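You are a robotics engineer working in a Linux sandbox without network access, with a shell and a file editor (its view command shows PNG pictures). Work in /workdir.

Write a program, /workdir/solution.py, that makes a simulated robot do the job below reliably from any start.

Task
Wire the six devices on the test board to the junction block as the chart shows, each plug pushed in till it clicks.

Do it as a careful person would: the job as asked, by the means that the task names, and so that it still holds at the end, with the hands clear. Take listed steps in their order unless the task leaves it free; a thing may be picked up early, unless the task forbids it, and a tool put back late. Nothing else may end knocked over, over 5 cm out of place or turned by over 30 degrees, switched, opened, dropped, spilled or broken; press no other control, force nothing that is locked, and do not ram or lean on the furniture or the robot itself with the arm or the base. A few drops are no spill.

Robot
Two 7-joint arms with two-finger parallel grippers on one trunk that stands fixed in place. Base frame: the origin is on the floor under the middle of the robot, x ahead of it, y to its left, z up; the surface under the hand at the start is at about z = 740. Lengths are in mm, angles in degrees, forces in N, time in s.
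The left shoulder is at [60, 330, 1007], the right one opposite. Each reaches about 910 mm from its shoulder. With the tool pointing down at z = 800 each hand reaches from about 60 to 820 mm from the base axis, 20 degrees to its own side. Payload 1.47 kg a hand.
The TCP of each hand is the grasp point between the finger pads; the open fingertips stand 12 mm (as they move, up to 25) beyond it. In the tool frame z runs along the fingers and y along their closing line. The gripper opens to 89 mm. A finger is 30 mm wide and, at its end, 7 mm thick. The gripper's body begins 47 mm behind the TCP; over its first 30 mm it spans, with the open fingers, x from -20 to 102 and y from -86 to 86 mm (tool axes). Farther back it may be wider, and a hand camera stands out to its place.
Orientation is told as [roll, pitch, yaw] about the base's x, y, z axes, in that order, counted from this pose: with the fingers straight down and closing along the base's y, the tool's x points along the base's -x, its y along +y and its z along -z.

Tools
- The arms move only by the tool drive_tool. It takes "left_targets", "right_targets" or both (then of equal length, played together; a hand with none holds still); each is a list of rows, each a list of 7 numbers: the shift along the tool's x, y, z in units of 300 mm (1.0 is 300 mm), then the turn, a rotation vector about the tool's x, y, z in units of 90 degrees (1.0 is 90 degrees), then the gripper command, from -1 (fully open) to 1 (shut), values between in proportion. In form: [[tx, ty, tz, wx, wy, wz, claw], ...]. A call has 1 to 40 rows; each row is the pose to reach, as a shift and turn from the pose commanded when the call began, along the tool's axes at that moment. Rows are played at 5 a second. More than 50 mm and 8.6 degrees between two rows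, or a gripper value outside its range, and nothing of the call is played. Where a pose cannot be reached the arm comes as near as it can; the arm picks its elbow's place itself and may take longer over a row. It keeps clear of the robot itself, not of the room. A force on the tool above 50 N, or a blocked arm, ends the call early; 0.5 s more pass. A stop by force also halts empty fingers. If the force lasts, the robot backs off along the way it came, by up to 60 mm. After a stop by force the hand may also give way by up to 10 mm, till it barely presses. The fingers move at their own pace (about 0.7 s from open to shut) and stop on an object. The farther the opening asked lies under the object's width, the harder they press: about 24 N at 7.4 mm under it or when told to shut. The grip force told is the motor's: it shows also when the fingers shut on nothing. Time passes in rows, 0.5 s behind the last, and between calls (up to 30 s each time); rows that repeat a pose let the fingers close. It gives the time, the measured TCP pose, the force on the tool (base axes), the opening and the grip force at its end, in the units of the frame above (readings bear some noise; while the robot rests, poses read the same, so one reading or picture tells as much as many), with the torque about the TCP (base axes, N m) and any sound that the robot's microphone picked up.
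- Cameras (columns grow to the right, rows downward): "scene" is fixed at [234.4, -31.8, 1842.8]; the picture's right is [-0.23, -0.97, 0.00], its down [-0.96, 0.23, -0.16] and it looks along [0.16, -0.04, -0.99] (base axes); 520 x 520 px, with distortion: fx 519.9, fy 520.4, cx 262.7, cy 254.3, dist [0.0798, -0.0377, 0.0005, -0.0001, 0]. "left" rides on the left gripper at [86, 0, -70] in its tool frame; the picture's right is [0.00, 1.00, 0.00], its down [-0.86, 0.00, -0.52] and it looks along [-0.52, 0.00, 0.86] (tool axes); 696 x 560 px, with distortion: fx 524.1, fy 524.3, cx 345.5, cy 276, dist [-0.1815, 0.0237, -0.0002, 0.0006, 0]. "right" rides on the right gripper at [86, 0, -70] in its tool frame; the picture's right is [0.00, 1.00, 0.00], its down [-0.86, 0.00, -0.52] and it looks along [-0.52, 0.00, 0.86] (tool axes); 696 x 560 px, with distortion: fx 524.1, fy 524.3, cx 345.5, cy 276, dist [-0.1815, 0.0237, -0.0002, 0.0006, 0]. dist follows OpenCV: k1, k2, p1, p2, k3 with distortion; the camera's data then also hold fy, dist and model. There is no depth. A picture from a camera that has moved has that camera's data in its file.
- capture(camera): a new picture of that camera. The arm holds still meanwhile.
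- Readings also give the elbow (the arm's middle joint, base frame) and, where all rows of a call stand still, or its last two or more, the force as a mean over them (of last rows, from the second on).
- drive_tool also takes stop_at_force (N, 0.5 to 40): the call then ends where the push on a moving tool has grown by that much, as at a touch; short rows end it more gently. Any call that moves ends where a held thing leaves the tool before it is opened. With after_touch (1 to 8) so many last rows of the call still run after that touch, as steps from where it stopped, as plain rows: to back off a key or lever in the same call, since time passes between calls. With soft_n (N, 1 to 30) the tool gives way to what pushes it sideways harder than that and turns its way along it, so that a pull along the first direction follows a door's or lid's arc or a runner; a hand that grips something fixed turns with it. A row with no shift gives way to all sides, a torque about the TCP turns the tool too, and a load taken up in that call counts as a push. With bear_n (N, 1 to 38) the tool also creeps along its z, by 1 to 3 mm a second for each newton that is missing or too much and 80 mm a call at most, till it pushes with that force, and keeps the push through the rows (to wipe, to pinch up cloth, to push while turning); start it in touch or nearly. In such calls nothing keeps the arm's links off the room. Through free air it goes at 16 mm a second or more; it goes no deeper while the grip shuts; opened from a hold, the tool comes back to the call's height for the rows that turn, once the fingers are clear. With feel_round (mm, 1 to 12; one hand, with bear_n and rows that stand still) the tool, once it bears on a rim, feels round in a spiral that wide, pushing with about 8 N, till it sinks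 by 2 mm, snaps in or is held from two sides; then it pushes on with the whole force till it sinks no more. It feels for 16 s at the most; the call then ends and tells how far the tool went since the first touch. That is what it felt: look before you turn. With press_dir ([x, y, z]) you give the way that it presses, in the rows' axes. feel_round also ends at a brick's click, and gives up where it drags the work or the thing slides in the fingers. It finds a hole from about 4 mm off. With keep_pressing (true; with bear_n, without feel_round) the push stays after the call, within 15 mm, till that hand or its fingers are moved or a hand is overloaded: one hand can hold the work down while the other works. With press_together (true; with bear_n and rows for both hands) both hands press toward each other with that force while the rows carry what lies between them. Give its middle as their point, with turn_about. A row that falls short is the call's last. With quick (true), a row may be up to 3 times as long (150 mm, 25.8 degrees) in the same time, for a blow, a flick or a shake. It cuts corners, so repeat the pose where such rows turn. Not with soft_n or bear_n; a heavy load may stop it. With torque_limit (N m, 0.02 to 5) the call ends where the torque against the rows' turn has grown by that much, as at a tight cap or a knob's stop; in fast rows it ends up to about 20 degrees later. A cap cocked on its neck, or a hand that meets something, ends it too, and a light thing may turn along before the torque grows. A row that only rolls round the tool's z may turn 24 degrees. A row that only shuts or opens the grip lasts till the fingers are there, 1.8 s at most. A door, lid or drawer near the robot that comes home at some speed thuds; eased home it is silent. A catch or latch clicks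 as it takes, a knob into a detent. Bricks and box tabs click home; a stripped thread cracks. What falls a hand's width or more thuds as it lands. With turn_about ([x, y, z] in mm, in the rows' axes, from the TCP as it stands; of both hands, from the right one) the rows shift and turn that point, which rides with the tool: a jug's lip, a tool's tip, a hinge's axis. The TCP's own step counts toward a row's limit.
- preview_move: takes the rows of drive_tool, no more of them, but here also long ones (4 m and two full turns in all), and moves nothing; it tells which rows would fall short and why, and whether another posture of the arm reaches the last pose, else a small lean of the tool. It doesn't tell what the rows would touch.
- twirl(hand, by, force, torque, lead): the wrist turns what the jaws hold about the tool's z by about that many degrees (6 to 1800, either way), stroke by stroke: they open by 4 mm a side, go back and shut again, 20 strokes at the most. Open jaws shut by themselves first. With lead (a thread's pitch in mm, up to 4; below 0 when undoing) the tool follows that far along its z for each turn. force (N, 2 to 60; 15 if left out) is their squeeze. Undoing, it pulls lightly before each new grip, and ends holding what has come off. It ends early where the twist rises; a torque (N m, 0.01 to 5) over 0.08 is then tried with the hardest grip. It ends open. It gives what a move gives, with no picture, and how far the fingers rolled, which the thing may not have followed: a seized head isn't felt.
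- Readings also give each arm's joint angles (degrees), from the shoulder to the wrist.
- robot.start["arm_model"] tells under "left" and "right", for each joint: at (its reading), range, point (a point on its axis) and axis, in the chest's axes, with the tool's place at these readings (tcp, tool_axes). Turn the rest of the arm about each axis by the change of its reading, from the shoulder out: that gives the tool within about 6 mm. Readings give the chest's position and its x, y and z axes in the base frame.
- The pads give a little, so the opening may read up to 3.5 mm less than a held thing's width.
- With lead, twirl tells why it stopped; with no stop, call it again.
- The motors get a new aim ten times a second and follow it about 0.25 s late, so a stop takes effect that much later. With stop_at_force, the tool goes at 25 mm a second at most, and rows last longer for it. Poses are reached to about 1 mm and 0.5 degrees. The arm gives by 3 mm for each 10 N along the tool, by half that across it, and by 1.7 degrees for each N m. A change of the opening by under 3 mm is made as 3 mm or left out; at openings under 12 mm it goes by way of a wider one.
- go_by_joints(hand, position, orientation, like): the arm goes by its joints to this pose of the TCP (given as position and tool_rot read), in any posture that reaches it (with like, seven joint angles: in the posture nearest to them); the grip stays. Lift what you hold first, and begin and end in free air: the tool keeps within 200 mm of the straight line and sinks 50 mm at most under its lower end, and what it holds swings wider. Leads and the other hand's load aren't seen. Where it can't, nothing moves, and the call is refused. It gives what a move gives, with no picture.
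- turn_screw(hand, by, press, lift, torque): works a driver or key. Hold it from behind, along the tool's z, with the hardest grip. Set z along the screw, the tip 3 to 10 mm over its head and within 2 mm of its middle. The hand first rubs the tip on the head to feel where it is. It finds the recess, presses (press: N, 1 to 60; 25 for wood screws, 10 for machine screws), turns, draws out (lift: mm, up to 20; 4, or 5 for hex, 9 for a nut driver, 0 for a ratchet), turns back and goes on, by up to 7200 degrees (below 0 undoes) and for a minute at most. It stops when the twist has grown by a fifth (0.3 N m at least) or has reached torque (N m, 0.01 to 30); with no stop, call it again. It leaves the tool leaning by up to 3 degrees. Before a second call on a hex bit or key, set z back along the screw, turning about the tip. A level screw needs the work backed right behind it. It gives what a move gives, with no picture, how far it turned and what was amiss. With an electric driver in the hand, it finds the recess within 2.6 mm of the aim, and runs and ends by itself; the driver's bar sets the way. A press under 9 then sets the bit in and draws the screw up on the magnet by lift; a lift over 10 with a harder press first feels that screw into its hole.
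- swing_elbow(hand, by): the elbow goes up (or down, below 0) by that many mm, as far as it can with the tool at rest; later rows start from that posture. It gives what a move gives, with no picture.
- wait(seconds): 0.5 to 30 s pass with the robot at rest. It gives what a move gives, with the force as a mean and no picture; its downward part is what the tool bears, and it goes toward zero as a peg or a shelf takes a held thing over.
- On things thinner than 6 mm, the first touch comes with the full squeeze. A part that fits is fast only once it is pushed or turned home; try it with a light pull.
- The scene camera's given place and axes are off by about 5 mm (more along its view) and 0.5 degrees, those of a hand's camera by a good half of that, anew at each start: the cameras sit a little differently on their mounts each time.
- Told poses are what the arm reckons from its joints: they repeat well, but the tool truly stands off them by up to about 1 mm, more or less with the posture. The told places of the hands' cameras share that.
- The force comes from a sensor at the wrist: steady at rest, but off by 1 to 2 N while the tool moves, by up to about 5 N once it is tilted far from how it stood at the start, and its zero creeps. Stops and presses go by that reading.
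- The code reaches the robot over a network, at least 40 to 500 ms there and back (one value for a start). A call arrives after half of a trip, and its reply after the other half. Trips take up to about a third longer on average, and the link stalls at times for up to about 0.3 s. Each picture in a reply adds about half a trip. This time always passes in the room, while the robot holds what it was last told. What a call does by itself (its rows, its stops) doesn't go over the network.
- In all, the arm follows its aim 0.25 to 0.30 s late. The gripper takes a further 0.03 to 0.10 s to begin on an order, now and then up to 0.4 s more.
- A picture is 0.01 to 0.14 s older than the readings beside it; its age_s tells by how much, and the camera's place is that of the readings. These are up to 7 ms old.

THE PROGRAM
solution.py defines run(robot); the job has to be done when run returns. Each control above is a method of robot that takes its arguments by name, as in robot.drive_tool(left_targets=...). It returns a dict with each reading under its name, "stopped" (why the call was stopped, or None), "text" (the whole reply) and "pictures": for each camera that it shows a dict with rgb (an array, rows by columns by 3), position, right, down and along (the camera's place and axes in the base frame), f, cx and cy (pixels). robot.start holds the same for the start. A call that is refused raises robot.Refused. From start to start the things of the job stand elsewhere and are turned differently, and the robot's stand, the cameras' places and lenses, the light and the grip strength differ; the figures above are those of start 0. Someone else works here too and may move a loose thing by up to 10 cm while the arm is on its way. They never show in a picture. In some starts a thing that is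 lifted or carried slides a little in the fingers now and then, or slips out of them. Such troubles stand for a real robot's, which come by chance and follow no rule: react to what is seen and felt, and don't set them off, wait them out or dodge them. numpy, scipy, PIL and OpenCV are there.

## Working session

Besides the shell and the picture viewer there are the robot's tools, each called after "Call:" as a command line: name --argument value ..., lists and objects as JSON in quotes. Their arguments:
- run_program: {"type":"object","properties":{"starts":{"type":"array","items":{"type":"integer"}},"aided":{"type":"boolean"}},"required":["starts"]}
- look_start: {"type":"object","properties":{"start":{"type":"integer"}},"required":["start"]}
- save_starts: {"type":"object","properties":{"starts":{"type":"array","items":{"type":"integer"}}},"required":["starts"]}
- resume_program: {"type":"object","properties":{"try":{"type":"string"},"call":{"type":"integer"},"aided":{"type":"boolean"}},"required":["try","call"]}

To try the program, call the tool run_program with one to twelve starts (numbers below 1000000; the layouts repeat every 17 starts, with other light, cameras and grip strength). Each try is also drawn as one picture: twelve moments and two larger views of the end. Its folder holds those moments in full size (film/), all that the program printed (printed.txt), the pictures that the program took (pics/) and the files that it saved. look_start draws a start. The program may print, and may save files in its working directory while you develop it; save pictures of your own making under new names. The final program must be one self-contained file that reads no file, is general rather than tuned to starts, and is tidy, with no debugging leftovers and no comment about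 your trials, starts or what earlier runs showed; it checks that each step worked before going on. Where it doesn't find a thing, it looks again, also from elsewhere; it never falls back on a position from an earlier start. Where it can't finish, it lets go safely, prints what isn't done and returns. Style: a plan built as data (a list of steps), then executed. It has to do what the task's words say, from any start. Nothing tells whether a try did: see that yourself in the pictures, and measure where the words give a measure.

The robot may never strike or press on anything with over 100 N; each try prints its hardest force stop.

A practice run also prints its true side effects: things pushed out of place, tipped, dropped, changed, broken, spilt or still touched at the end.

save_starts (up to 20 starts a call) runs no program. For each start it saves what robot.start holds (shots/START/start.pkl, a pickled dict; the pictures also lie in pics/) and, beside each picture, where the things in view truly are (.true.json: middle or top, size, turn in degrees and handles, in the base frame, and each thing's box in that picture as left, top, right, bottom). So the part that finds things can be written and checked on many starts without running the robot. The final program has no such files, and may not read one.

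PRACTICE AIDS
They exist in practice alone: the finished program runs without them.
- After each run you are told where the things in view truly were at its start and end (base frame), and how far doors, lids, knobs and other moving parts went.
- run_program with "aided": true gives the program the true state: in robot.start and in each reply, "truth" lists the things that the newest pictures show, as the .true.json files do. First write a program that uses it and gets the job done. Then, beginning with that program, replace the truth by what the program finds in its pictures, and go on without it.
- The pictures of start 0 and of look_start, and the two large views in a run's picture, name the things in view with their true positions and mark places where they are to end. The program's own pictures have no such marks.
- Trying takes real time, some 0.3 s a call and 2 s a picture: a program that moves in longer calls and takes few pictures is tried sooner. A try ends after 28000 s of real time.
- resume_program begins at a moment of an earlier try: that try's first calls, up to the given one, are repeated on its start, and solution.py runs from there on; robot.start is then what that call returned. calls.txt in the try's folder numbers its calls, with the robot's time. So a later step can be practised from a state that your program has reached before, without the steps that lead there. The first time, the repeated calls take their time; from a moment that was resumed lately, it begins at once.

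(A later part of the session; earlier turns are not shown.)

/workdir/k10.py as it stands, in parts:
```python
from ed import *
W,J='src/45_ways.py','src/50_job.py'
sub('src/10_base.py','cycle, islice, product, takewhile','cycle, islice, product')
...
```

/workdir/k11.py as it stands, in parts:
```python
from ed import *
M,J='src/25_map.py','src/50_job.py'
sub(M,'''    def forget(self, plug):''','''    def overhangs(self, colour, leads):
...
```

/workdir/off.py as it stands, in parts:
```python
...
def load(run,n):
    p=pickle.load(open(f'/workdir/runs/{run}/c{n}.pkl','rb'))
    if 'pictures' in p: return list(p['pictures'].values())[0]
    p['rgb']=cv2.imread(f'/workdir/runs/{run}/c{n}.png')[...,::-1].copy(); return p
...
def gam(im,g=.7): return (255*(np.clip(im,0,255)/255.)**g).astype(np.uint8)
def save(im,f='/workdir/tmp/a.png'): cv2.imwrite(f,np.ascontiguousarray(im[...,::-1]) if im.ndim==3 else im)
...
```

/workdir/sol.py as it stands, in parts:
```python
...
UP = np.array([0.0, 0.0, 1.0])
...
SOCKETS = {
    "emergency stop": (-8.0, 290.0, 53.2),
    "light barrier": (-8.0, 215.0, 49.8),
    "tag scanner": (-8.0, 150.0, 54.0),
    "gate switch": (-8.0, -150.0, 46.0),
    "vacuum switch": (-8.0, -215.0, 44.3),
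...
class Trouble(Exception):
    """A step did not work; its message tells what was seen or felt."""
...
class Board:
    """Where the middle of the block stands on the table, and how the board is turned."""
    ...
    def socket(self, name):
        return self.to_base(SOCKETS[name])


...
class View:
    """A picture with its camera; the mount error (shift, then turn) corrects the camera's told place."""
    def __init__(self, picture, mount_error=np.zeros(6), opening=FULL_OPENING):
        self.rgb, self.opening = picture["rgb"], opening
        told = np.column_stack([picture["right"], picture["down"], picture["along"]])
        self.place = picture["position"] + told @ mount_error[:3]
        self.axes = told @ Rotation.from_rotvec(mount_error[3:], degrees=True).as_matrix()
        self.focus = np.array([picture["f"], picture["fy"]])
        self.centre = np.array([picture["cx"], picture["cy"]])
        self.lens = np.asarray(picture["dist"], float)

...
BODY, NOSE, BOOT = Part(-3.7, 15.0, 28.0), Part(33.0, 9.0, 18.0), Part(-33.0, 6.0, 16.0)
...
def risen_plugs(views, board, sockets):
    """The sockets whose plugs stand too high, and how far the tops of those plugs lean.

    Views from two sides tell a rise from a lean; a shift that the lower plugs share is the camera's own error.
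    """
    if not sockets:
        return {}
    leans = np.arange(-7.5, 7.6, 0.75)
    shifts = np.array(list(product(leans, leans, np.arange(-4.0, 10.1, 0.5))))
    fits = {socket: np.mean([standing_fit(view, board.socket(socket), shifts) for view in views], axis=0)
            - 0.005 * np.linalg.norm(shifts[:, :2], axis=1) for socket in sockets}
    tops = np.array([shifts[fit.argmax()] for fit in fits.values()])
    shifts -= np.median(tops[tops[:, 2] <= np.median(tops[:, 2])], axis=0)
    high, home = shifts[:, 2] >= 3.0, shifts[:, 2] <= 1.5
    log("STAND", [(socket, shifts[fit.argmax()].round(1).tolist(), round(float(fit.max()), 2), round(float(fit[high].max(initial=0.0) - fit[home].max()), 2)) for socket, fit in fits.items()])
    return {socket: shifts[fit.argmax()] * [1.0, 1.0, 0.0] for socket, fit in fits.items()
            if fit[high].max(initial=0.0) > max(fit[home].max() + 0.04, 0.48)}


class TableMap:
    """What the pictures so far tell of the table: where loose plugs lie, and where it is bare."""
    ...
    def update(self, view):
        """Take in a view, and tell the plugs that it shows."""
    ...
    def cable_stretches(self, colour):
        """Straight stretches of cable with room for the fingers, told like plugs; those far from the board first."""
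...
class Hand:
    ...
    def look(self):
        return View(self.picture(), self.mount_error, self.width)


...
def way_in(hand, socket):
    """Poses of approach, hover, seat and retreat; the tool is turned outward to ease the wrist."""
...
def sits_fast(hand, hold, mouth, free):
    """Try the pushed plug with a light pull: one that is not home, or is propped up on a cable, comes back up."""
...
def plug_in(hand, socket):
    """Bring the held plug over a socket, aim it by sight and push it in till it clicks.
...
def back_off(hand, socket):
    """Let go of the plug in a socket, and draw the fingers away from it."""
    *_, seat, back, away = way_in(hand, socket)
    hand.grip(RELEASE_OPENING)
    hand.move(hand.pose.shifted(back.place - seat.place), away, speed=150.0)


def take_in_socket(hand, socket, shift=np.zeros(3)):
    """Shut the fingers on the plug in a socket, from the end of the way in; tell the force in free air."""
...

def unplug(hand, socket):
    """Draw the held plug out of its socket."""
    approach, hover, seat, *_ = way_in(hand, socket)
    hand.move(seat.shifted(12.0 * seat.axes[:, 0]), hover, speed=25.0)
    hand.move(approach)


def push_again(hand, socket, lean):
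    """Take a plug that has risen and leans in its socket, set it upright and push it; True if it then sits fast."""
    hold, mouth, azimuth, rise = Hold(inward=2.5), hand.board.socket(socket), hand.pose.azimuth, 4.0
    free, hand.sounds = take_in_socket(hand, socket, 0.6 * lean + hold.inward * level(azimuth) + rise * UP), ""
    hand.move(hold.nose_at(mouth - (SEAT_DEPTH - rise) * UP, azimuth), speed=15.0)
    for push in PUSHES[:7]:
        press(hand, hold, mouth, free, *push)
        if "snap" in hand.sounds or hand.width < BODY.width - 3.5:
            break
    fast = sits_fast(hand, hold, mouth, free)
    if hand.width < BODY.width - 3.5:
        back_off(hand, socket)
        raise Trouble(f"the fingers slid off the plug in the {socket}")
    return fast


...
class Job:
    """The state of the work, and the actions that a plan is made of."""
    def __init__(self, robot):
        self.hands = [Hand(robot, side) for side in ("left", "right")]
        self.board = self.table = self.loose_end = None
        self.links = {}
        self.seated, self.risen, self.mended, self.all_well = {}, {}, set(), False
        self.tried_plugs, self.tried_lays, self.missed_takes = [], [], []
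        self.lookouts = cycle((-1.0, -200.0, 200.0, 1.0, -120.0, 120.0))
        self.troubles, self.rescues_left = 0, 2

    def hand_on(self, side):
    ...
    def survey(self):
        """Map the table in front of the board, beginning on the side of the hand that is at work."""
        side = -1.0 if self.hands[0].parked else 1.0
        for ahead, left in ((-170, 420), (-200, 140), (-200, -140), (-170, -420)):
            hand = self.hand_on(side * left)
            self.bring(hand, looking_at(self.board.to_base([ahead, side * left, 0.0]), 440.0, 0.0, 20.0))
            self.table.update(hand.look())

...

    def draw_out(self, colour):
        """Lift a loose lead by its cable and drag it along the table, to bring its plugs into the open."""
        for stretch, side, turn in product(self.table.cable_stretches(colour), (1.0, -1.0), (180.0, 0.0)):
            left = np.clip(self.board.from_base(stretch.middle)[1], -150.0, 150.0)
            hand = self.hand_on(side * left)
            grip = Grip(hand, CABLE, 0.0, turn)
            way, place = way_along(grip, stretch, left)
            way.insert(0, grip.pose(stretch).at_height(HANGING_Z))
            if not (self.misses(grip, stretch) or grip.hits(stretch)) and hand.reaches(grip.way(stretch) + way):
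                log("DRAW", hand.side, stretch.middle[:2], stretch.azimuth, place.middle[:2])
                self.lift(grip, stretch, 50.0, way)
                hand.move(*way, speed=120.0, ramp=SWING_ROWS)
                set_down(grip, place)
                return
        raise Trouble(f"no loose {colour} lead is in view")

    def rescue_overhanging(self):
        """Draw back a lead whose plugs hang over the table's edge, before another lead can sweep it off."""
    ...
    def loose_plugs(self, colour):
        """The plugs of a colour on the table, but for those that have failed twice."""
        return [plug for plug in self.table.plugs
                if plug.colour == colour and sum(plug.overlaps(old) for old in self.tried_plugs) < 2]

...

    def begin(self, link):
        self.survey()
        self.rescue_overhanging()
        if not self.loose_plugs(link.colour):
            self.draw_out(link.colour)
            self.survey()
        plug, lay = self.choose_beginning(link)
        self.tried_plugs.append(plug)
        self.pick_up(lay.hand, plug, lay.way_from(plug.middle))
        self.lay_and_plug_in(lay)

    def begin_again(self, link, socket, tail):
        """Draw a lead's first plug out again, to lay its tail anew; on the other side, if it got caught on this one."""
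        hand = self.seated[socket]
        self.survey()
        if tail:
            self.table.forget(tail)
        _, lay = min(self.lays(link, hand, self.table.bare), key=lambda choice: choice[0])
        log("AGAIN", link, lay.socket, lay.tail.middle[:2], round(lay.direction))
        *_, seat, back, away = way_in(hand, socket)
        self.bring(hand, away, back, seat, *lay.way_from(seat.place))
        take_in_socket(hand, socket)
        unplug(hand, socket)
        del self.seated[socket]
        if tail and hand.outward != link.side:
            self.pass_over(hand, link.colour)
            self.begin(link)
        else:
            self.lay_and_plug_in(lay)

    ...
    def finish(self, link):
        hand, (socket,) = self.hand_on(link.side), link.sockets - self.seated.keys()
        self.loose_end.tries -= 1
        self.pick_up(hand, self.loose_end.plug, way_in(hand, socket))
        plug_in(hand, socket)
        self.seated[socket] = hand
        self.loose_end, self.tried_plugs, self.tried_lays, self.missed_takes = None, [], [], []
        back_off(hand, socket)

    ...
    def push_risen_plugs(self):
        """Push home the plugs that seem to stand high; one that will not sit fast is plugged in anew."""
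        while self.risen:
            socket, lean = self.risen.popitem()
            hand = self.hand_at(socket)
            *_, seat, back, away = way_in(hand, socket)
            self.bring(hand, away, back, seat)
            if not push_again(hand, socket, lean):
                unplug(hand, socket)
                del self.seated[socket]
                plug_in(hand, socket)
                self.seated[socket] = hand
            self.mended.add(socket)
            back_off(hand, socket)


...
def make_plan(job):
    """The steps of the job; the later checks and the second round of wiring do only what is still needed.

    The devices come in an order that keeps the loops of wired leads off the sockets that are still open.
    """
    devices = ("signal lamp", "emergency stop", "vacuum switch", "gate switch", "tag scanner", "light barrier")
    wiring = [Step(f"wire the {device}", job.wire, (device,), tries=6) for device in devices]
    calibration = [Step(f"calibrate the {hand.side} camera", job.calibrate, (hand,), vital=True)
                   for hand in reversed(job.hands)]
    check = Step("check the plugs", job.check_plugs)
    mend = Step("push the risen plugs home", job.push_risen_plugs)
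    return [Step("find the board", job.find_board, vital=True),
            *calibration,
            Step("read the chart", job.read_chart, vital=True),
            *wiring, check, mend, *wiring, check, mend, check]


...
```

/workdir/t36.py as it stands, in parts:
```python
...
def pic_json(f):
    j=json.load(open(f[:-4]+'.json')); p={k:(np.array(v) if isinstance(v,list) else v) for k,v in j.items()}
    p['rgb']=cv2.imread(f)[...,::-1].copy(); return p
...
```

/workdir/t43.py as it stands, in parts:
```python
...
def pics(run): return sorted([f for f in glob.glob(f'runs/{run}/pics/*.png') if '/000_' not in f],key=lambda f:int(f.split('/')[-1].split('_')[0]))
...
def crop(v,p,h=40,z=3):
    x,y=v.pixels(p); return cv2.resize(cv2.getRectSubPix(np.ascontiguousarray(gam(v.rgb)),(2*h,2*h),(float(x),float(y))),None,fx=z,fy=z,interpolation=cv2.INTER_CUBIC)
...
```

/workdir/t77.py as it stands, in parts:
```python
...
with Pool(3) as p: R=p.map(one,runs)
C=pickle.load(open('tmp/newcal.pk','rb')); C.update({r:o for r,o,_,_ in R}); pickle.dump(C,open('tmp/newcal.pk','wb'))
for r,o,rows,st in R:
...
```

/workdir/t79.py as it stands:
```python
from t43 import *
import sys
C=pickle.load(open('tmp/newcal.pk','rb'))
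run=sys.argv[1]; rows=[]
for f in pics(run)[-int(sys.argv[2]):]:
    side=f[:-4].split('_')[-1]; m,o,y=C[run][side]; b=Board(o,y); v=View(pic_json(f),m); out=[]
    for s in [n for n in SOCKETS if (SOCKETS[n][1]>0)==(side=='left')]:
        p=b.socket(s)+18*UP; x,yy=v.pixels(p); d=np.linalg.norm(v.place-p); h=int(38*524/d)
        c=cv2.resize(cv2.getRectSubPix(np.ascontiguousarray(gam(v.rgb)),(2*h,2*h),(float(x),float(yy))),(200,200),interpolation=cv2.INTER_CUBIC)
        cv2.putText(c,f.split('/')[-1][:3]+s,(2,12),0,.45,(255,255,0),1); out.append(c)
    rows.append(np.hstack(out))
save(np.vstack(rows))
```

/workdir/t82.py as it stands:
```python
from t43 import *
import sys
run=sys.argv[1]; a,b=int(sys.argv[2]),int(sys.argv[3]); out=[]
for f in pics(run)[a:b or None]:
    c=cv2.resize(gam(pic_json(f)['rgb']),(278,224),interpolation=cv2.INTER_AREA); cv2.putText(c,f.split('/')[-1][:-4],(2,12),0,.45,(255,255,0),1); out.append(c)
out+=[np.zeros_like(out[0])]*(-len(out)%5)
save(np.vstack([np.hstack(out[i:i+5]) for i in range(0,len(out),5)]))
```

View /workdir/tmp/a.png

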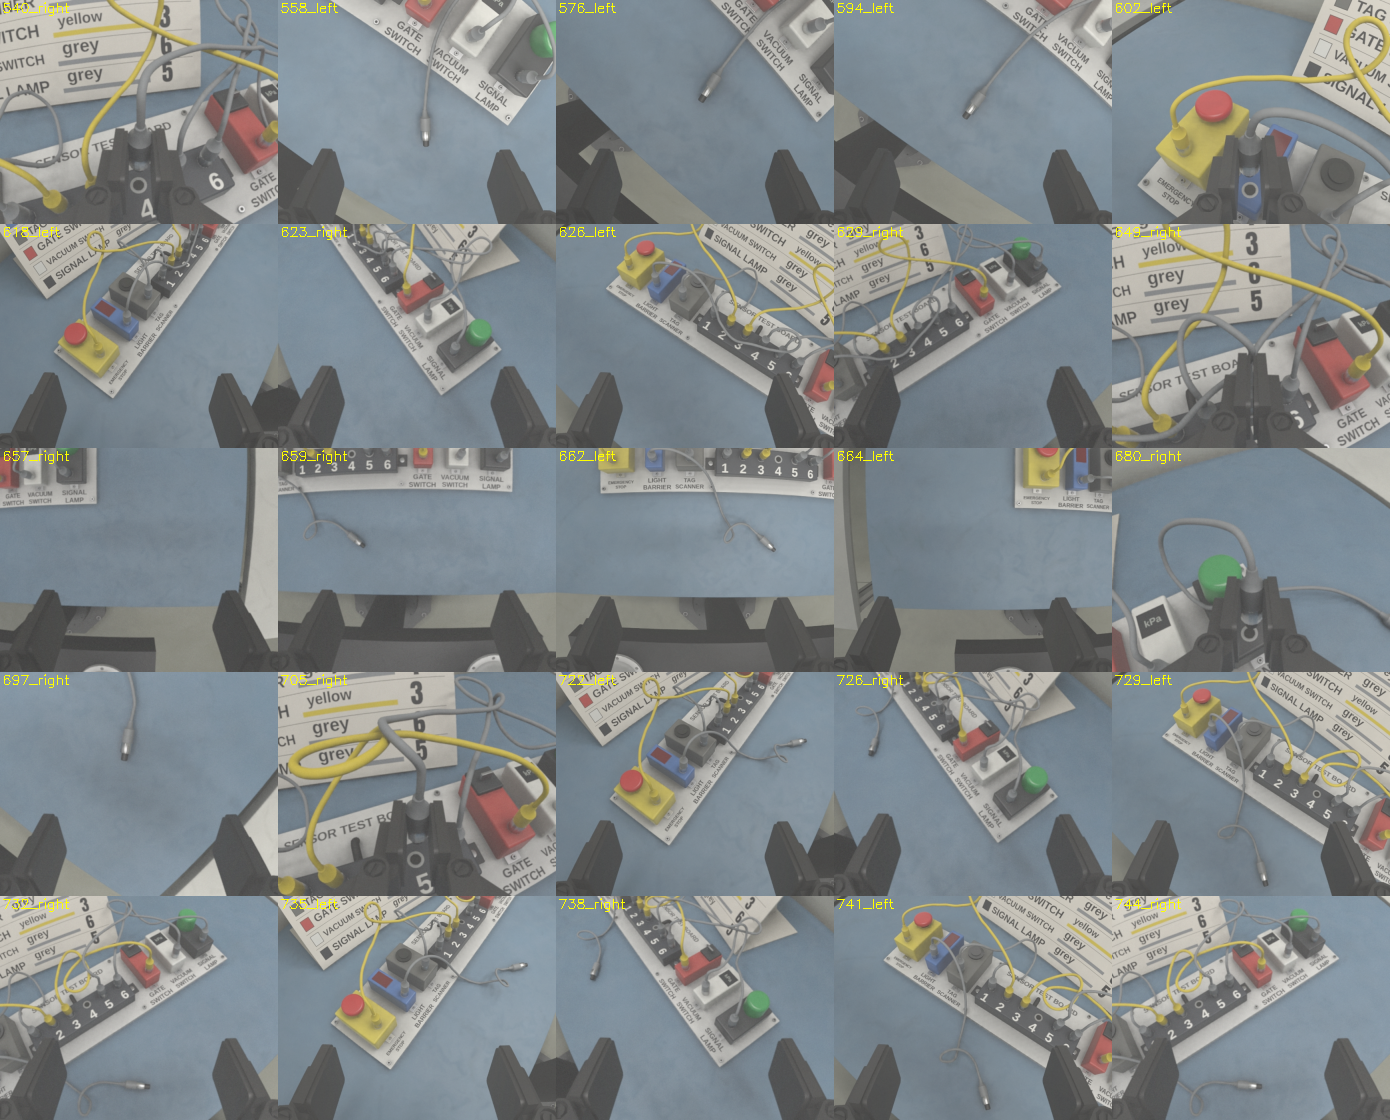

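```bash
cd /workdir && export OMP_NUM_THREADS=1 && cat > t83.py <<'E'
from t43 import *
import sol
C=pickle.load(open('tmp/newcal.pk','rb')); run='039_start114'
m,o,y=C[run]['right']; b=Board(o,y); F=lambda n:[f for f in pics(run) if f'/{n}_' in f][0]
vs=[View(pic_json(F(n)),m) for n in (623,629)]; sol.log=lambda *a:print(a)
risen_plugs(vs,b,[n for n in SOCKETS if SOCKETS[n][1]<0])
top=np.hstack([crop(v,b.socket('port 5')+20*UP,70,3) for v in vs]+[crop(View(pic_json(F(649)),m),b.socket('port 5')+30*UP,210,1)])
out=[]
for f in pics('039_start119')[-60:]:
    P=pic_json(f); 
    if P['position'][2]<990 and P['along'][2]>-0.85:
        c=cv2.resize(gam(P['rgb'])[200:520,228:468],(126,168),interpolation=cv2.INTER_AREA); cv2.putText(c,f.split('/')[-1][:-4],(2,12),0,.4,(255,255,0),1); out.append(c)
out=out[-10:]; out+=[np.zeros_like(out[0])]*(10-len(out))
save(np.vstack([top,np.hstack(out)]))
E
python t83.py; cp tmp/a.png tmp/b.png; python t82.py 039_start119 -62 -32; awk '$1>=565 && $1<=600' runs/039_start114/calls.txt | tr '\n' ';'
```

```text
('STAND', [('gate switch', [-1.5, 0.8, 0.0], 0.71, -0.18), ('vacuum switch', [0.0, 0.0, -1.0], 0.57, -0.19), ('signal lamp', [0.0, 0.0, -0.5], 0.66, -0.19), ('port 4', [-0.8, 0.0, 0.0], 0.67, -0.11), ('port 5', [-4.5, 2.2, 8.5], 0.54, 0.09), ('port 6', [0.0, -0.8, 0.0], 0.7, -0.13)])
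565 1159.4 s capture;566 1162.4 s go_by_joints;567 1166.2 s go_by_joints;568 1166.5 s capture;569 1170.4 s go_by_joints;570 1174.2 s go_by_joints;571 1174.4 s capture;572 1177.3 s go_by_joints;573 1180.3 s drive_tool;574 1183.8 s drive_tool;575 1185.3 s drive_tool;576 1187.0 s drive_tool;577 1188.4 s drive_tool;578 1189.9 s drive_tool;579 1191.3 s drive_tool;580 1192.8 s drive_tool;581 1194.2 s drive_tool;582 1195.6 s drive_tool;583 1197.0 s drive_tool;584 1198.5 s drive_tool;585 1200.0 s drive_tool;586 1201.5 s drive_tool;587 1204.7 s drive_tool;588 1206.8 s drive_tool;589 1207.8 s drive_tool;590 1210.0 s drive_tool;591 1210.4 s capture;592 1212.4 s drive_tool;593 1218.3 s drive_tool;594 1219.8 s drive_tool;595 1220.8 s drive_tool;596 1224.5 s go_by_joints;597 1226.1 s drive_tool;598 1226.7 s capture;599 1229.7 s go_by_joints;600 1230.0 s capture;
```

View /workdir/tmp/b.png

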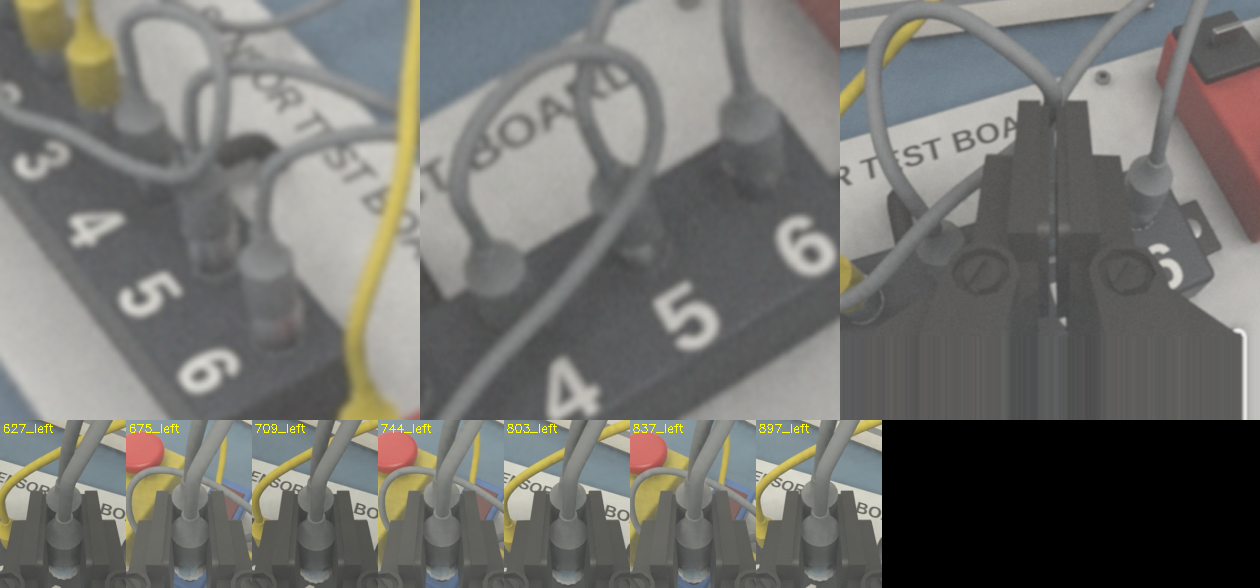

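View /workdir/tmp/a.png

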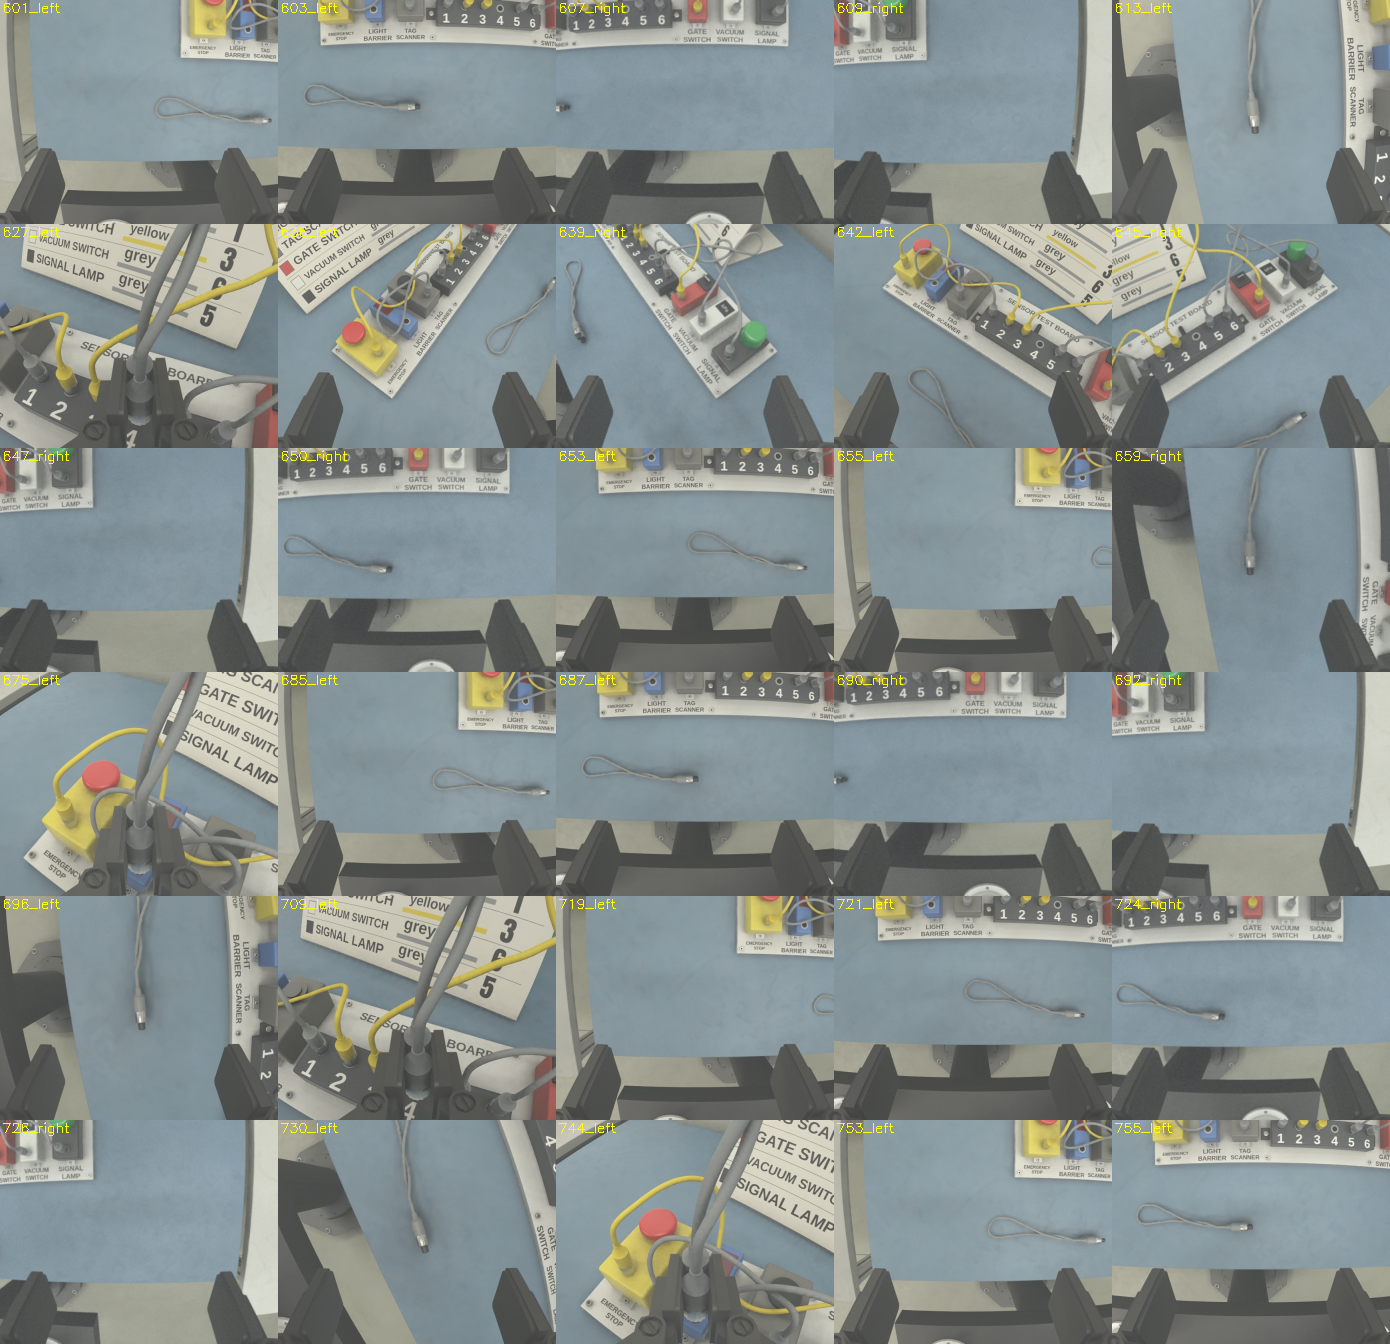

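```bash
cd /workdir && export OMP_NUM_THREADS=1 && python - <<'E'
def rep(a,b):
    global s
    assert s.count(a)==1,a
    s=s.replace(a,b)
p='src/45_ways.py'; s=open(p).read()
rep('''    """Draw the held plug out of its socket."""
    approach, hover, seat, *_ = way_in(hand, socket)
''','''    approach, hover, seat, *_ = way_in(hand, socket)
    take_in_socket(hand, socket)
''')
rep('''    fast = sits_fast(hand, hold, mouth, free)
    if hand.width < BODY.width - 3.5:
        back_off(hand, socket)
        raise Trouble(f"the fingers slid off the plug in the {socket}")
    return fast
''','''    fast = sits_fast(hand, hold, mouth, free) and hand.width > BODY.width - 3.5
    back_off(hand, socket)
    return fast
''')
open(p,'w').write(s)
p='src/50_job.py'; s=open(p).read()
rep('''        take_in_socket(hand, socket)
        unplug(hand, socket)
''','''        unplug(hand, socket)
''')
rep('''        """Push home the plugs that seem to stand high; one that will not sit fast is plugged in anew."""
''','''        """Push home the plugs that seem to stand high; one that then sits fast needs no further look."""
''')
rep('''            if not push_again(hand, socket, lean):
                unplug(hand, socket)
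                del self.seated[socket]
                plug_in(hand, socket)
                self.seated[socket] = hand
            self.mended.add(socket)
            back_off(hand, socket)
''','''            if push_again(hand, socket, lean):
                self.mended.add(socket)
''')
rep('''        self.troubles, self.rescues_left = 0, 2
''','''        self.troubles, self.beginnings, self.rescues_left = 0, 0, 2
''')
rep('''    def begin(self, link):
        self.survey()
        self.rescue_overhanging()
        if not self.loose_plugs(link.colour):
''','''    def begin(self, link):
        """Plug in one end of a loose lead; where no plug lies ready or tries keep failing, lay a lead out anew."""
        self.survey()
        self.rescue_overhanging()
        self.beginnings += 1
        if not self.loose_plugs(link.colour) or self.beginnings % 5 == 0:
''')
rep('''        self.loose_end, self.tried_plugs, self.tried_lays, self.missed_takes = None, [], [], []
''','''        self.loose_end, self.beginnings = None, 0
        self.tried_plugs, self.tried_lays, self.missed_takes = [], [], []
''')
rep('''the later checks and the second round of wiring do only''','''the later rounds of wiring and checking do only''')
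rep('''            *wiring, check, mend, *wiring, check, mend, check]''','''            *[*wiring, check, mend] * 3,
            check]''')
open(p,'w').write(s)
E
./mk.sh final; awk 'length>120' solution.py
cat > t84.py <<'E'
from t43 import *
import sol,ast,re
from multiprocessing import Pool
def cp(run,n):
    p=pickle.load(open(f'{run}c{n}.pkl','rb')); p['rgb']=cv2.imread(f'{run}c{n}.png')[...,::-1]; return p
for s in (80,81,82,83,84,91,86,87,88,89,90,92):
    for run in glob.glob(f'runs/03[01]_start{s}/'):
        for l in open(run+'log.txt'):
            if l.startswith('STAND'):
                for x in ast.literal_eval(l[6:]):
                    if len(x)==4 and x[3]>0.03: print(run[5:],x)
E
python t84.py | head -30; grep -n "def cable_stretches" -A28 src/25_map.py
```

```text
031_start86/ ('port 5', [0.4, -1.5, 3.0], 0.7, 0.06)
031_start87/ ('tag scanner', [3.8, 0.0, 2.5], 0.56, 0.04)
031_start87/ ('port 2', [0.8, 3.8, 4.5], 0.73, 0.09)
031_start87/ ('port 5', [-0.4, -0.8, 3.2], 0.69, 0.05)
031_start87/ ('tag scanner', [4.1, 0.0, 4.8], 0.53, 0.16)
031_start87/ ('port 5', [-0.4, -0.8, 3.2], 0.68, 0.04)
031_start88/ ('port 1', [1.5, 0.8, 4.5], 0.66, 0.16)
031_start88/ ('port 5', [0.8, -1.9, 3.0], 0.68, 0.06)
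031_start88/ ('port 5', [0.8, -1.9, 3.0], 0.65, 0.06)
031_start89/ ('port 2', [1.1, 1.9, 4.5], 0.65, 0.05)
031_start90/ ('tag scanner', [0.0, 0.8, 3.5], 0.54, 0.05)
031_start92/ ('port 2', [-0.8, 0.0, 3.8], 0.74, 0.09)
031_start92/ ('tag scanner', [1.9, 0.8, 3.8], 0.58, 0.13)
54:    def cable_stretches(self, colour):
55-        """Straight stretches of cable with room for the fingers, told like plugs; those far from the board first."""
56-        ahead = self.board.from_base(self.points)[..., 0]
57-        coloured = ndimage.binary_dilation(self.yellow, iterations=2) == (colour == "yellow")
58-        cable, taken = np.float32(~self.bare & coloured), np.float32(~self.bare)
59-        offsets, stretches = grid(np.zeros(3), 32, 32, self.STEP), []
60-        for azimuth in np.arange(0.0, 180.0, 10.0):
61-            along, across = np.abs(offsets @ level(azimuth)), np.abs(offsets @ level(azimuth + 90.0))
62-            line, sides = (along < 20.0) & (across < 1.5), (along < 20.0) & (across > 7.0) & (across < 22.0)
63-            score = cv2.filter2D(cable, -1, line / line.sum()) - 5.0 * cv2.filter2D(taken, -1, sides / sides.sum())
64-            for i, j in np.argwhere((score > 0.8) & (ahead < PLATE_FRONT - 30.0)):
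65-                middle = np.append(self.points[i, j, :2], PLUG_Z)
66-                stretches.append(Plug(middle, azimuth, colour, score[i, j] - ahead[i, j] / 500))
67-        return distinct(stretches)
68-
69-    def overhangs(self, colour, leads):
70-        """Whether one of so many loose leads has no plug on the table, while a cable runs out over the table's edge."""
71-        in_front = self.board.from_base(self.points)[..., 0] < PLATE_FRONT - 100.0
72-        off_table = ndimage.binary_opening(~self.bare, np.ones((17, 17))) & in_front
73-        plugs = [plug.middle for plug in self.plugs if plug.colour == colour]
74-        if np.sum(self.lookup(off_table, np.reshape(plugs, (-1, 3))) == 0.0) > 2 * (leads - 1):
75-            return False
76-        return any(self.lookup(off_table, stretch.middle + np.outer([-40.0, 40.0], level(stretch.azimuth))).any()
77-                   for stretch in self.cable_stretches(colour))
78-
79-    def forget(self, plug):
80-        """Take a plug's lead off the map, as it is lifted."""
81-        self.bare = self.bare_without(plug)
82-        self.plugs = [other for other in self.plugs if not other.overlaps(plug)]
```

```bash
cd /workdir && export OMP_NUM_THREADS=1 && python - <<'E'
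p='src/22_standing.py'; s=open(p).read()
a='''    high, home = shifts[:, 2] >= 3.0, shifts[:, 2] <= 1.5
'''
assert a in s
s=s.replace(a,'''    high, home = (shifts[:, 2] >= 3.0) & (shifts[:, 2] <= 6.0), shifts[:, 2] <= 1.5
''')
a='''    return {socket: shifts[fit.argmax()] * [1.0, 1.0, 0.0] for'''
assert a in s
s=s.replace(a,'''    return {socket: shifts[high][fit[high].argmax()] * [1.0, 1.0, 0.0] for''')
open(p,'w').write(s)
E
./mk.sh final; awk 'length>120' solution.py; cat > t85.py <<'E'
from t43 import *
import sol
C=pickle.load(open('tmp/newcal.pk','rb'))
F=lambda run,n:[f for f in pics(run) if f'/{n}_' in f][0]
for run,ns in (('039_start114',(623,629)),('033_start111',(538,544)),('033_start112',(533,539))):
    m,o,y=C[run]['right']; L=[]; sol.log=lambda *a:L.append(a[1])
    print(run,risen_plugs([View(pic_json(F(run,n)),m) for n in ns],Board(o,y),[n for n in SOCKETS if SOCKETS[n][1]<0]),max(L[0],key=lambda x:x[3]))
sol.log=lambda *a:None
run='039_start119'; b=Board(*C[run]['left'][1:])
for ns in ((601,603,607,609),(647,650,653,655)):
    T=TableMap(b)
    for n in ns:
        f=F(run,n); T.update(View(pic_json(f),C[run][f[:-4].split('_')[-1]][0],89.0))
    print([(p.middle[:2].round().tolist(),round(p.azimuth)) for p in T.plugs],[(p.middle[:2].round().tolist(),round(p.azimuth)) for p in T.cable_stretches('grey')])
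E
python t85.py; python t79.py 039_start117 4
```

```text
039_start114 {'port 5': array([-3.75,  4.5 ,  0.  ])} ('port 5', [-4.5, 2.2, 8.5], 0.54, 0.05)
033_start111 {'vacuum switch': array([-2.25,  0.  ,  0.  ])} ('vacuum switch', [-2.2, 0.0, 3.2], 0.55, 0.06)
033_start112 {'vacuum switch': array([-1.5 ,  2.25,  0.  ])} ('vacuum switch', [-1.5, 2.2, 4.0], 0.55, 0.06)
[([376.0, 8.0], -91)] [([376.0, 45.0], 90), ([378.0, 57.0], 90), ([378.0, 69.0], 80), ([380.0, 81.0], 80), ([382.0, 93.0], 80), ([384.0, 105.0], 80), ([384.0, 191.0], 100), ([384.0, 203.0], 90), ([386.0, 117.0], 80), ([420.0, 199.0], 90), ([390.0, 129.0], 70), ([386.0, 179.0], 100), ([418.0, 183.0], 70), ([374.0, 33.0], 90)]
[([349.0, -230.0], -96)] [([354.0, -183.0], 80), ([360.0, -167.0], 70), ([364.0, -153.0], 70), ([366.0, -141.0], 70), ([370.0, -129.0], 70), ([372.0, -117.0], 70), ([380.0, -49.0], 90), ([380.0, -37.0], 90), ([354.0, -195.0], 80), ([382.0, -25.0], 90), ([410.0, -57.0], 60), ([376.0, -105.0], 70), ([416.0, -43.0], 70), ([420.0, -29.0], 90)]
```

View /workdir/tmp/a.png

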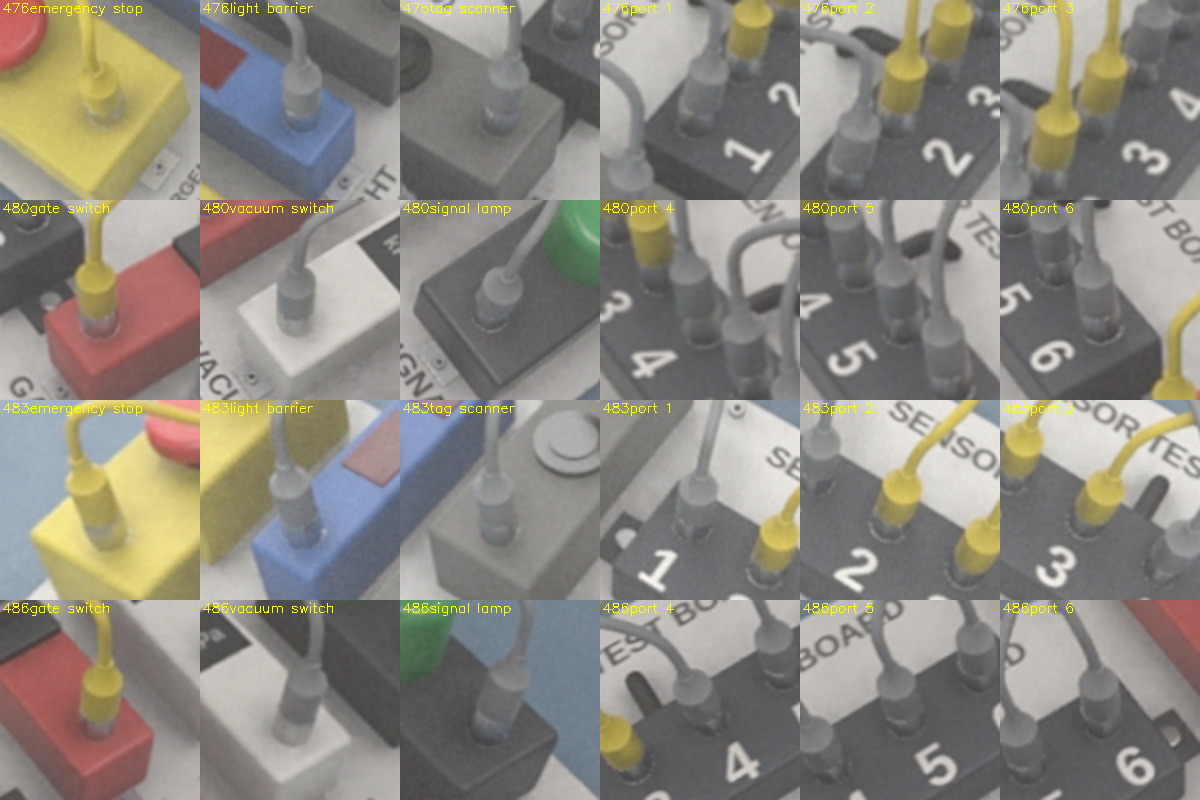

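```bash
cd /workdir && export OMP_NUM_THREADS=1 && python - <<'E'
def rep(a,b):
    global s
    assert s.count(a)==1,a
    s=s.replace(a,b)
p='src/22_standing.py'; s=open(p).read()
rep('fit[home].max() + 0.04','fit[home].max() + 0.07')
open(p,'w').write(s)
p='src/50_job.py'; s=open(p).read()
rep('''    def draw_out(self, colour):
        """Lift a loose lead by its cable and drag it along the table, to bring its plugs into the open."""
        for stretch, side, turn in product(self.table.cable_stretches(colour), (1.0, -1.0), (180.0, 0.0)):
''','''    def draw_out(self, colour, margin=0.0):
        """Lift a loose lead by its cable and drag it along the table, to bring its plugs into the open.

        A hold that keeps a margin from the plugs lets them hang free and come apart.
        """
        plugs = [plug.middle for plug in self.table.plugs if plug.colour == colour]
        stretches = sorted(self.table.cable_stretches(colour),
                           key=lambda stretch: any(np.linalg.norm(stretch.middle - plug) < margin for plug in plugs))
        for stretch, side, turn in product(stretches, (1.0, -1.0), (180.0, 0.0)):
''')
rep('''            self.draw_out(link.colour)
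''','''            self.draw_out(link.colour, 170.0)
''')
open(p,'w').write(s)
E
./mk.sh final; awk 'length>120' solution.py; cat > t86.py <<'E'
from t43 import *
import sol
from types import SimpleNamespace
C=pickle.load(open('tmp/newcal.pk','rb')); sol.log=lambda *a:print(a)
F=lambda run,n:[f for f in pics(run) if f'/{n}_' in f][0]
run='039_start119'; start=pickle.load(open(sorted(glob.glob('shots/*/start.pkl'))[0],'rb'))
job=Job(SimpleNamespace(start=start))
for h in job.hands: h.board=job.board=Board(*C[run][h.side][1:])
for ns in ((601,603,607,609),(647,650,653,655)):
    job.table=TableMap(job.board)
    for n in ns:
        f=F(run,n); job.table.update(View(pic_json(f),C[run][f[:-4].split('_')[-1]][0],89.0))
    def stop(*a): raise KeyboardInterrupt
    job.lift=stop
    for margin in (0.0,170.0):
        try: job.draw_out('grey',margin)
        except KeyboardInterrupt: pass
print([s.title for s in make_plan(job)][4:][5:12],len(make_plan(job)))
E
python t86.py; cp solution.py tmp/final_040.py; cp -r src tmp/src_040; diff tmp/final_033.py solution.py | grep '^>' | cut -c1-125 | head -70
```

```text
('DRAW', 'left', array([376.13,  45.54]), np.float64(90.0), array([387.74, 299.23]))
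('DRAW', 'left', array([384.13, 189.54]), np.float64(100.0), array([387.74, 299.23]))
('DRAW', 'right', array([ 354.13, -182.46]), np.float64(80.0), array([ 388.48, -482.43]))
('DRAW', 'left', array([380.13, -48.46]), np.float64(90.0), array([387.77, 251.42]))
['wire the light barrier', 'check the plugs', 'push the risen plugs home', 'wire the signal lamp', 'wire the emergency stop', 'wire the vacuum switch', 'wire the gate switch'] 29
>     high, home = (shifts[:, 2] >= 3.0) & (shifts[:, 2] <= 6.0), shifts[:, 2] <= 1.5
>     return {socket: shifts[high][fit[high].argmax()] * [1.0, 1.0, 0.0] for socket, fit in fits.items()
>             if fit[high].max(initial=0.0) > max(fit[home].max() + 0.07, 0.48)}
>     if scores[i][j] < 0.47:
> USUAL_PUSHES = PUSHES[:9]
> # where the plug is aimed, ahead and to the left of the socket as seen, and how it is pushed.
> AIMS = ((0.0, 0.0, 0.0, USUAL_PUSHES), (12.0, 0.0, 0.0, USUAL_PUSHES), (-12.0, 0.0, 0.0, USUAL_PUSHES),
>         (12.0, -1.7, 0.0, PUSHES), (-12.0, 1.7, 0.0, PUSHES), (12.0, 0.0, 1.7, PUSHES), (-12.0, 0.0, -1.7, PUSHES))
> def sits_fast(hand, hold, mouth, free):
>     """Try the pushed plug with a light pull: one that is not home, or is propped up on a cable, comes back up."""
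>     heights = []
>     for push in (4.0, -3.0, 4.0):
>         heights.append(hold.nose_of(hand)[2])
>         press(hand, hold, mouth, free, push)
>     pushed, eased, pulled = heights
>     return pulled - min(pushed, eased) < 1.0
> 
> 
> def push_home(hand, hold, mouth, pushes):
>     """Line the held plug up with the socket under it and push, harder step by step.
> 
>     Tell whether it has clicked and sits fast, and the depths that it came to.
>     """
>     for push, lean in pushes:
>     return sits_fast(hand, hold, mouth, free) and "snap" in hand.sounds, depths
>     for shove, ahead, left, pushes in AIMS:
>         home, depths = push_home(hand, hold, mouth + hand.board.axes @ [ahead, left, 0.0], pushes)
>         if home:
>         slid_in_fingers = "snap" not in hand.sounds and depths[-1] + max(drop - 2.0, 0.0) > SEAT_DEPTH
>         if slid_in_fingers:
>     """Take a plug that has risen and leans in its socket, set it upright and push it; True if it then sits fast."""
>     fast = sits_fast(hand, hold, mouth, free) and hand.width > BODY.width - 3.5
>     return fast
>         self.seated, self.risen, self.mended, self.all_well = {}, {}, set(), False
>         self.troubles, self.beginnings, self.rescues_left = 0, 0, 2
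>     def draw_out(self, colour, margin=0.0):
>         """Lift a loose lead by its cable and drag it along the table, to bring its plugs into the open.
> 
>         A hold that keeps a margin from the plugs lets them hang free and come apart.
>         """
>         plugs = [plug.middle for plug in self.table.plugs if plug.colour == colour]
>         stretches = sorted(self.table.cable_stretches(colour),
>                            key=lambda stretch: any(np.linalg.norm(stretch.middle - plug) < margin for plug in plugs))
>         for stretch, side, turn in product(stretches, (1.0, -1.0), (180.0, 0.0)):
>         """Plug in one end of a loose lead; where no plug lies ready or tries keep failing, lay a lead out anew."""
>         self.beginnings += 1
>         if not self.loose_plugs(link.colour) or self.beginnings % 5 == 0:
>             self.draw_out(link.colour, 170.0)
>         self.loose_end, self.beginnings = None, 0
>         self.tried_plugs, self.tried_lays, self.missed_takes = [], [], []
>             risen = risen_plugs(views[hand], hand.board, self.seated.keys() & sockets)
>             self.risen.update((socket, risen[socket]) for socket in risen.keys() - self.mended)
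>         """Push home the plugs that seem to stand high; one that then sits fast needs no further look."""
>             if push_again(hand, socket, lean):
>                 self.mended.add(socket)
>     """The steps of the job; the later rounds of wiring and checking do only what is still needed.
>             *[*wiring, check, mend] * 3,
>             check]
```

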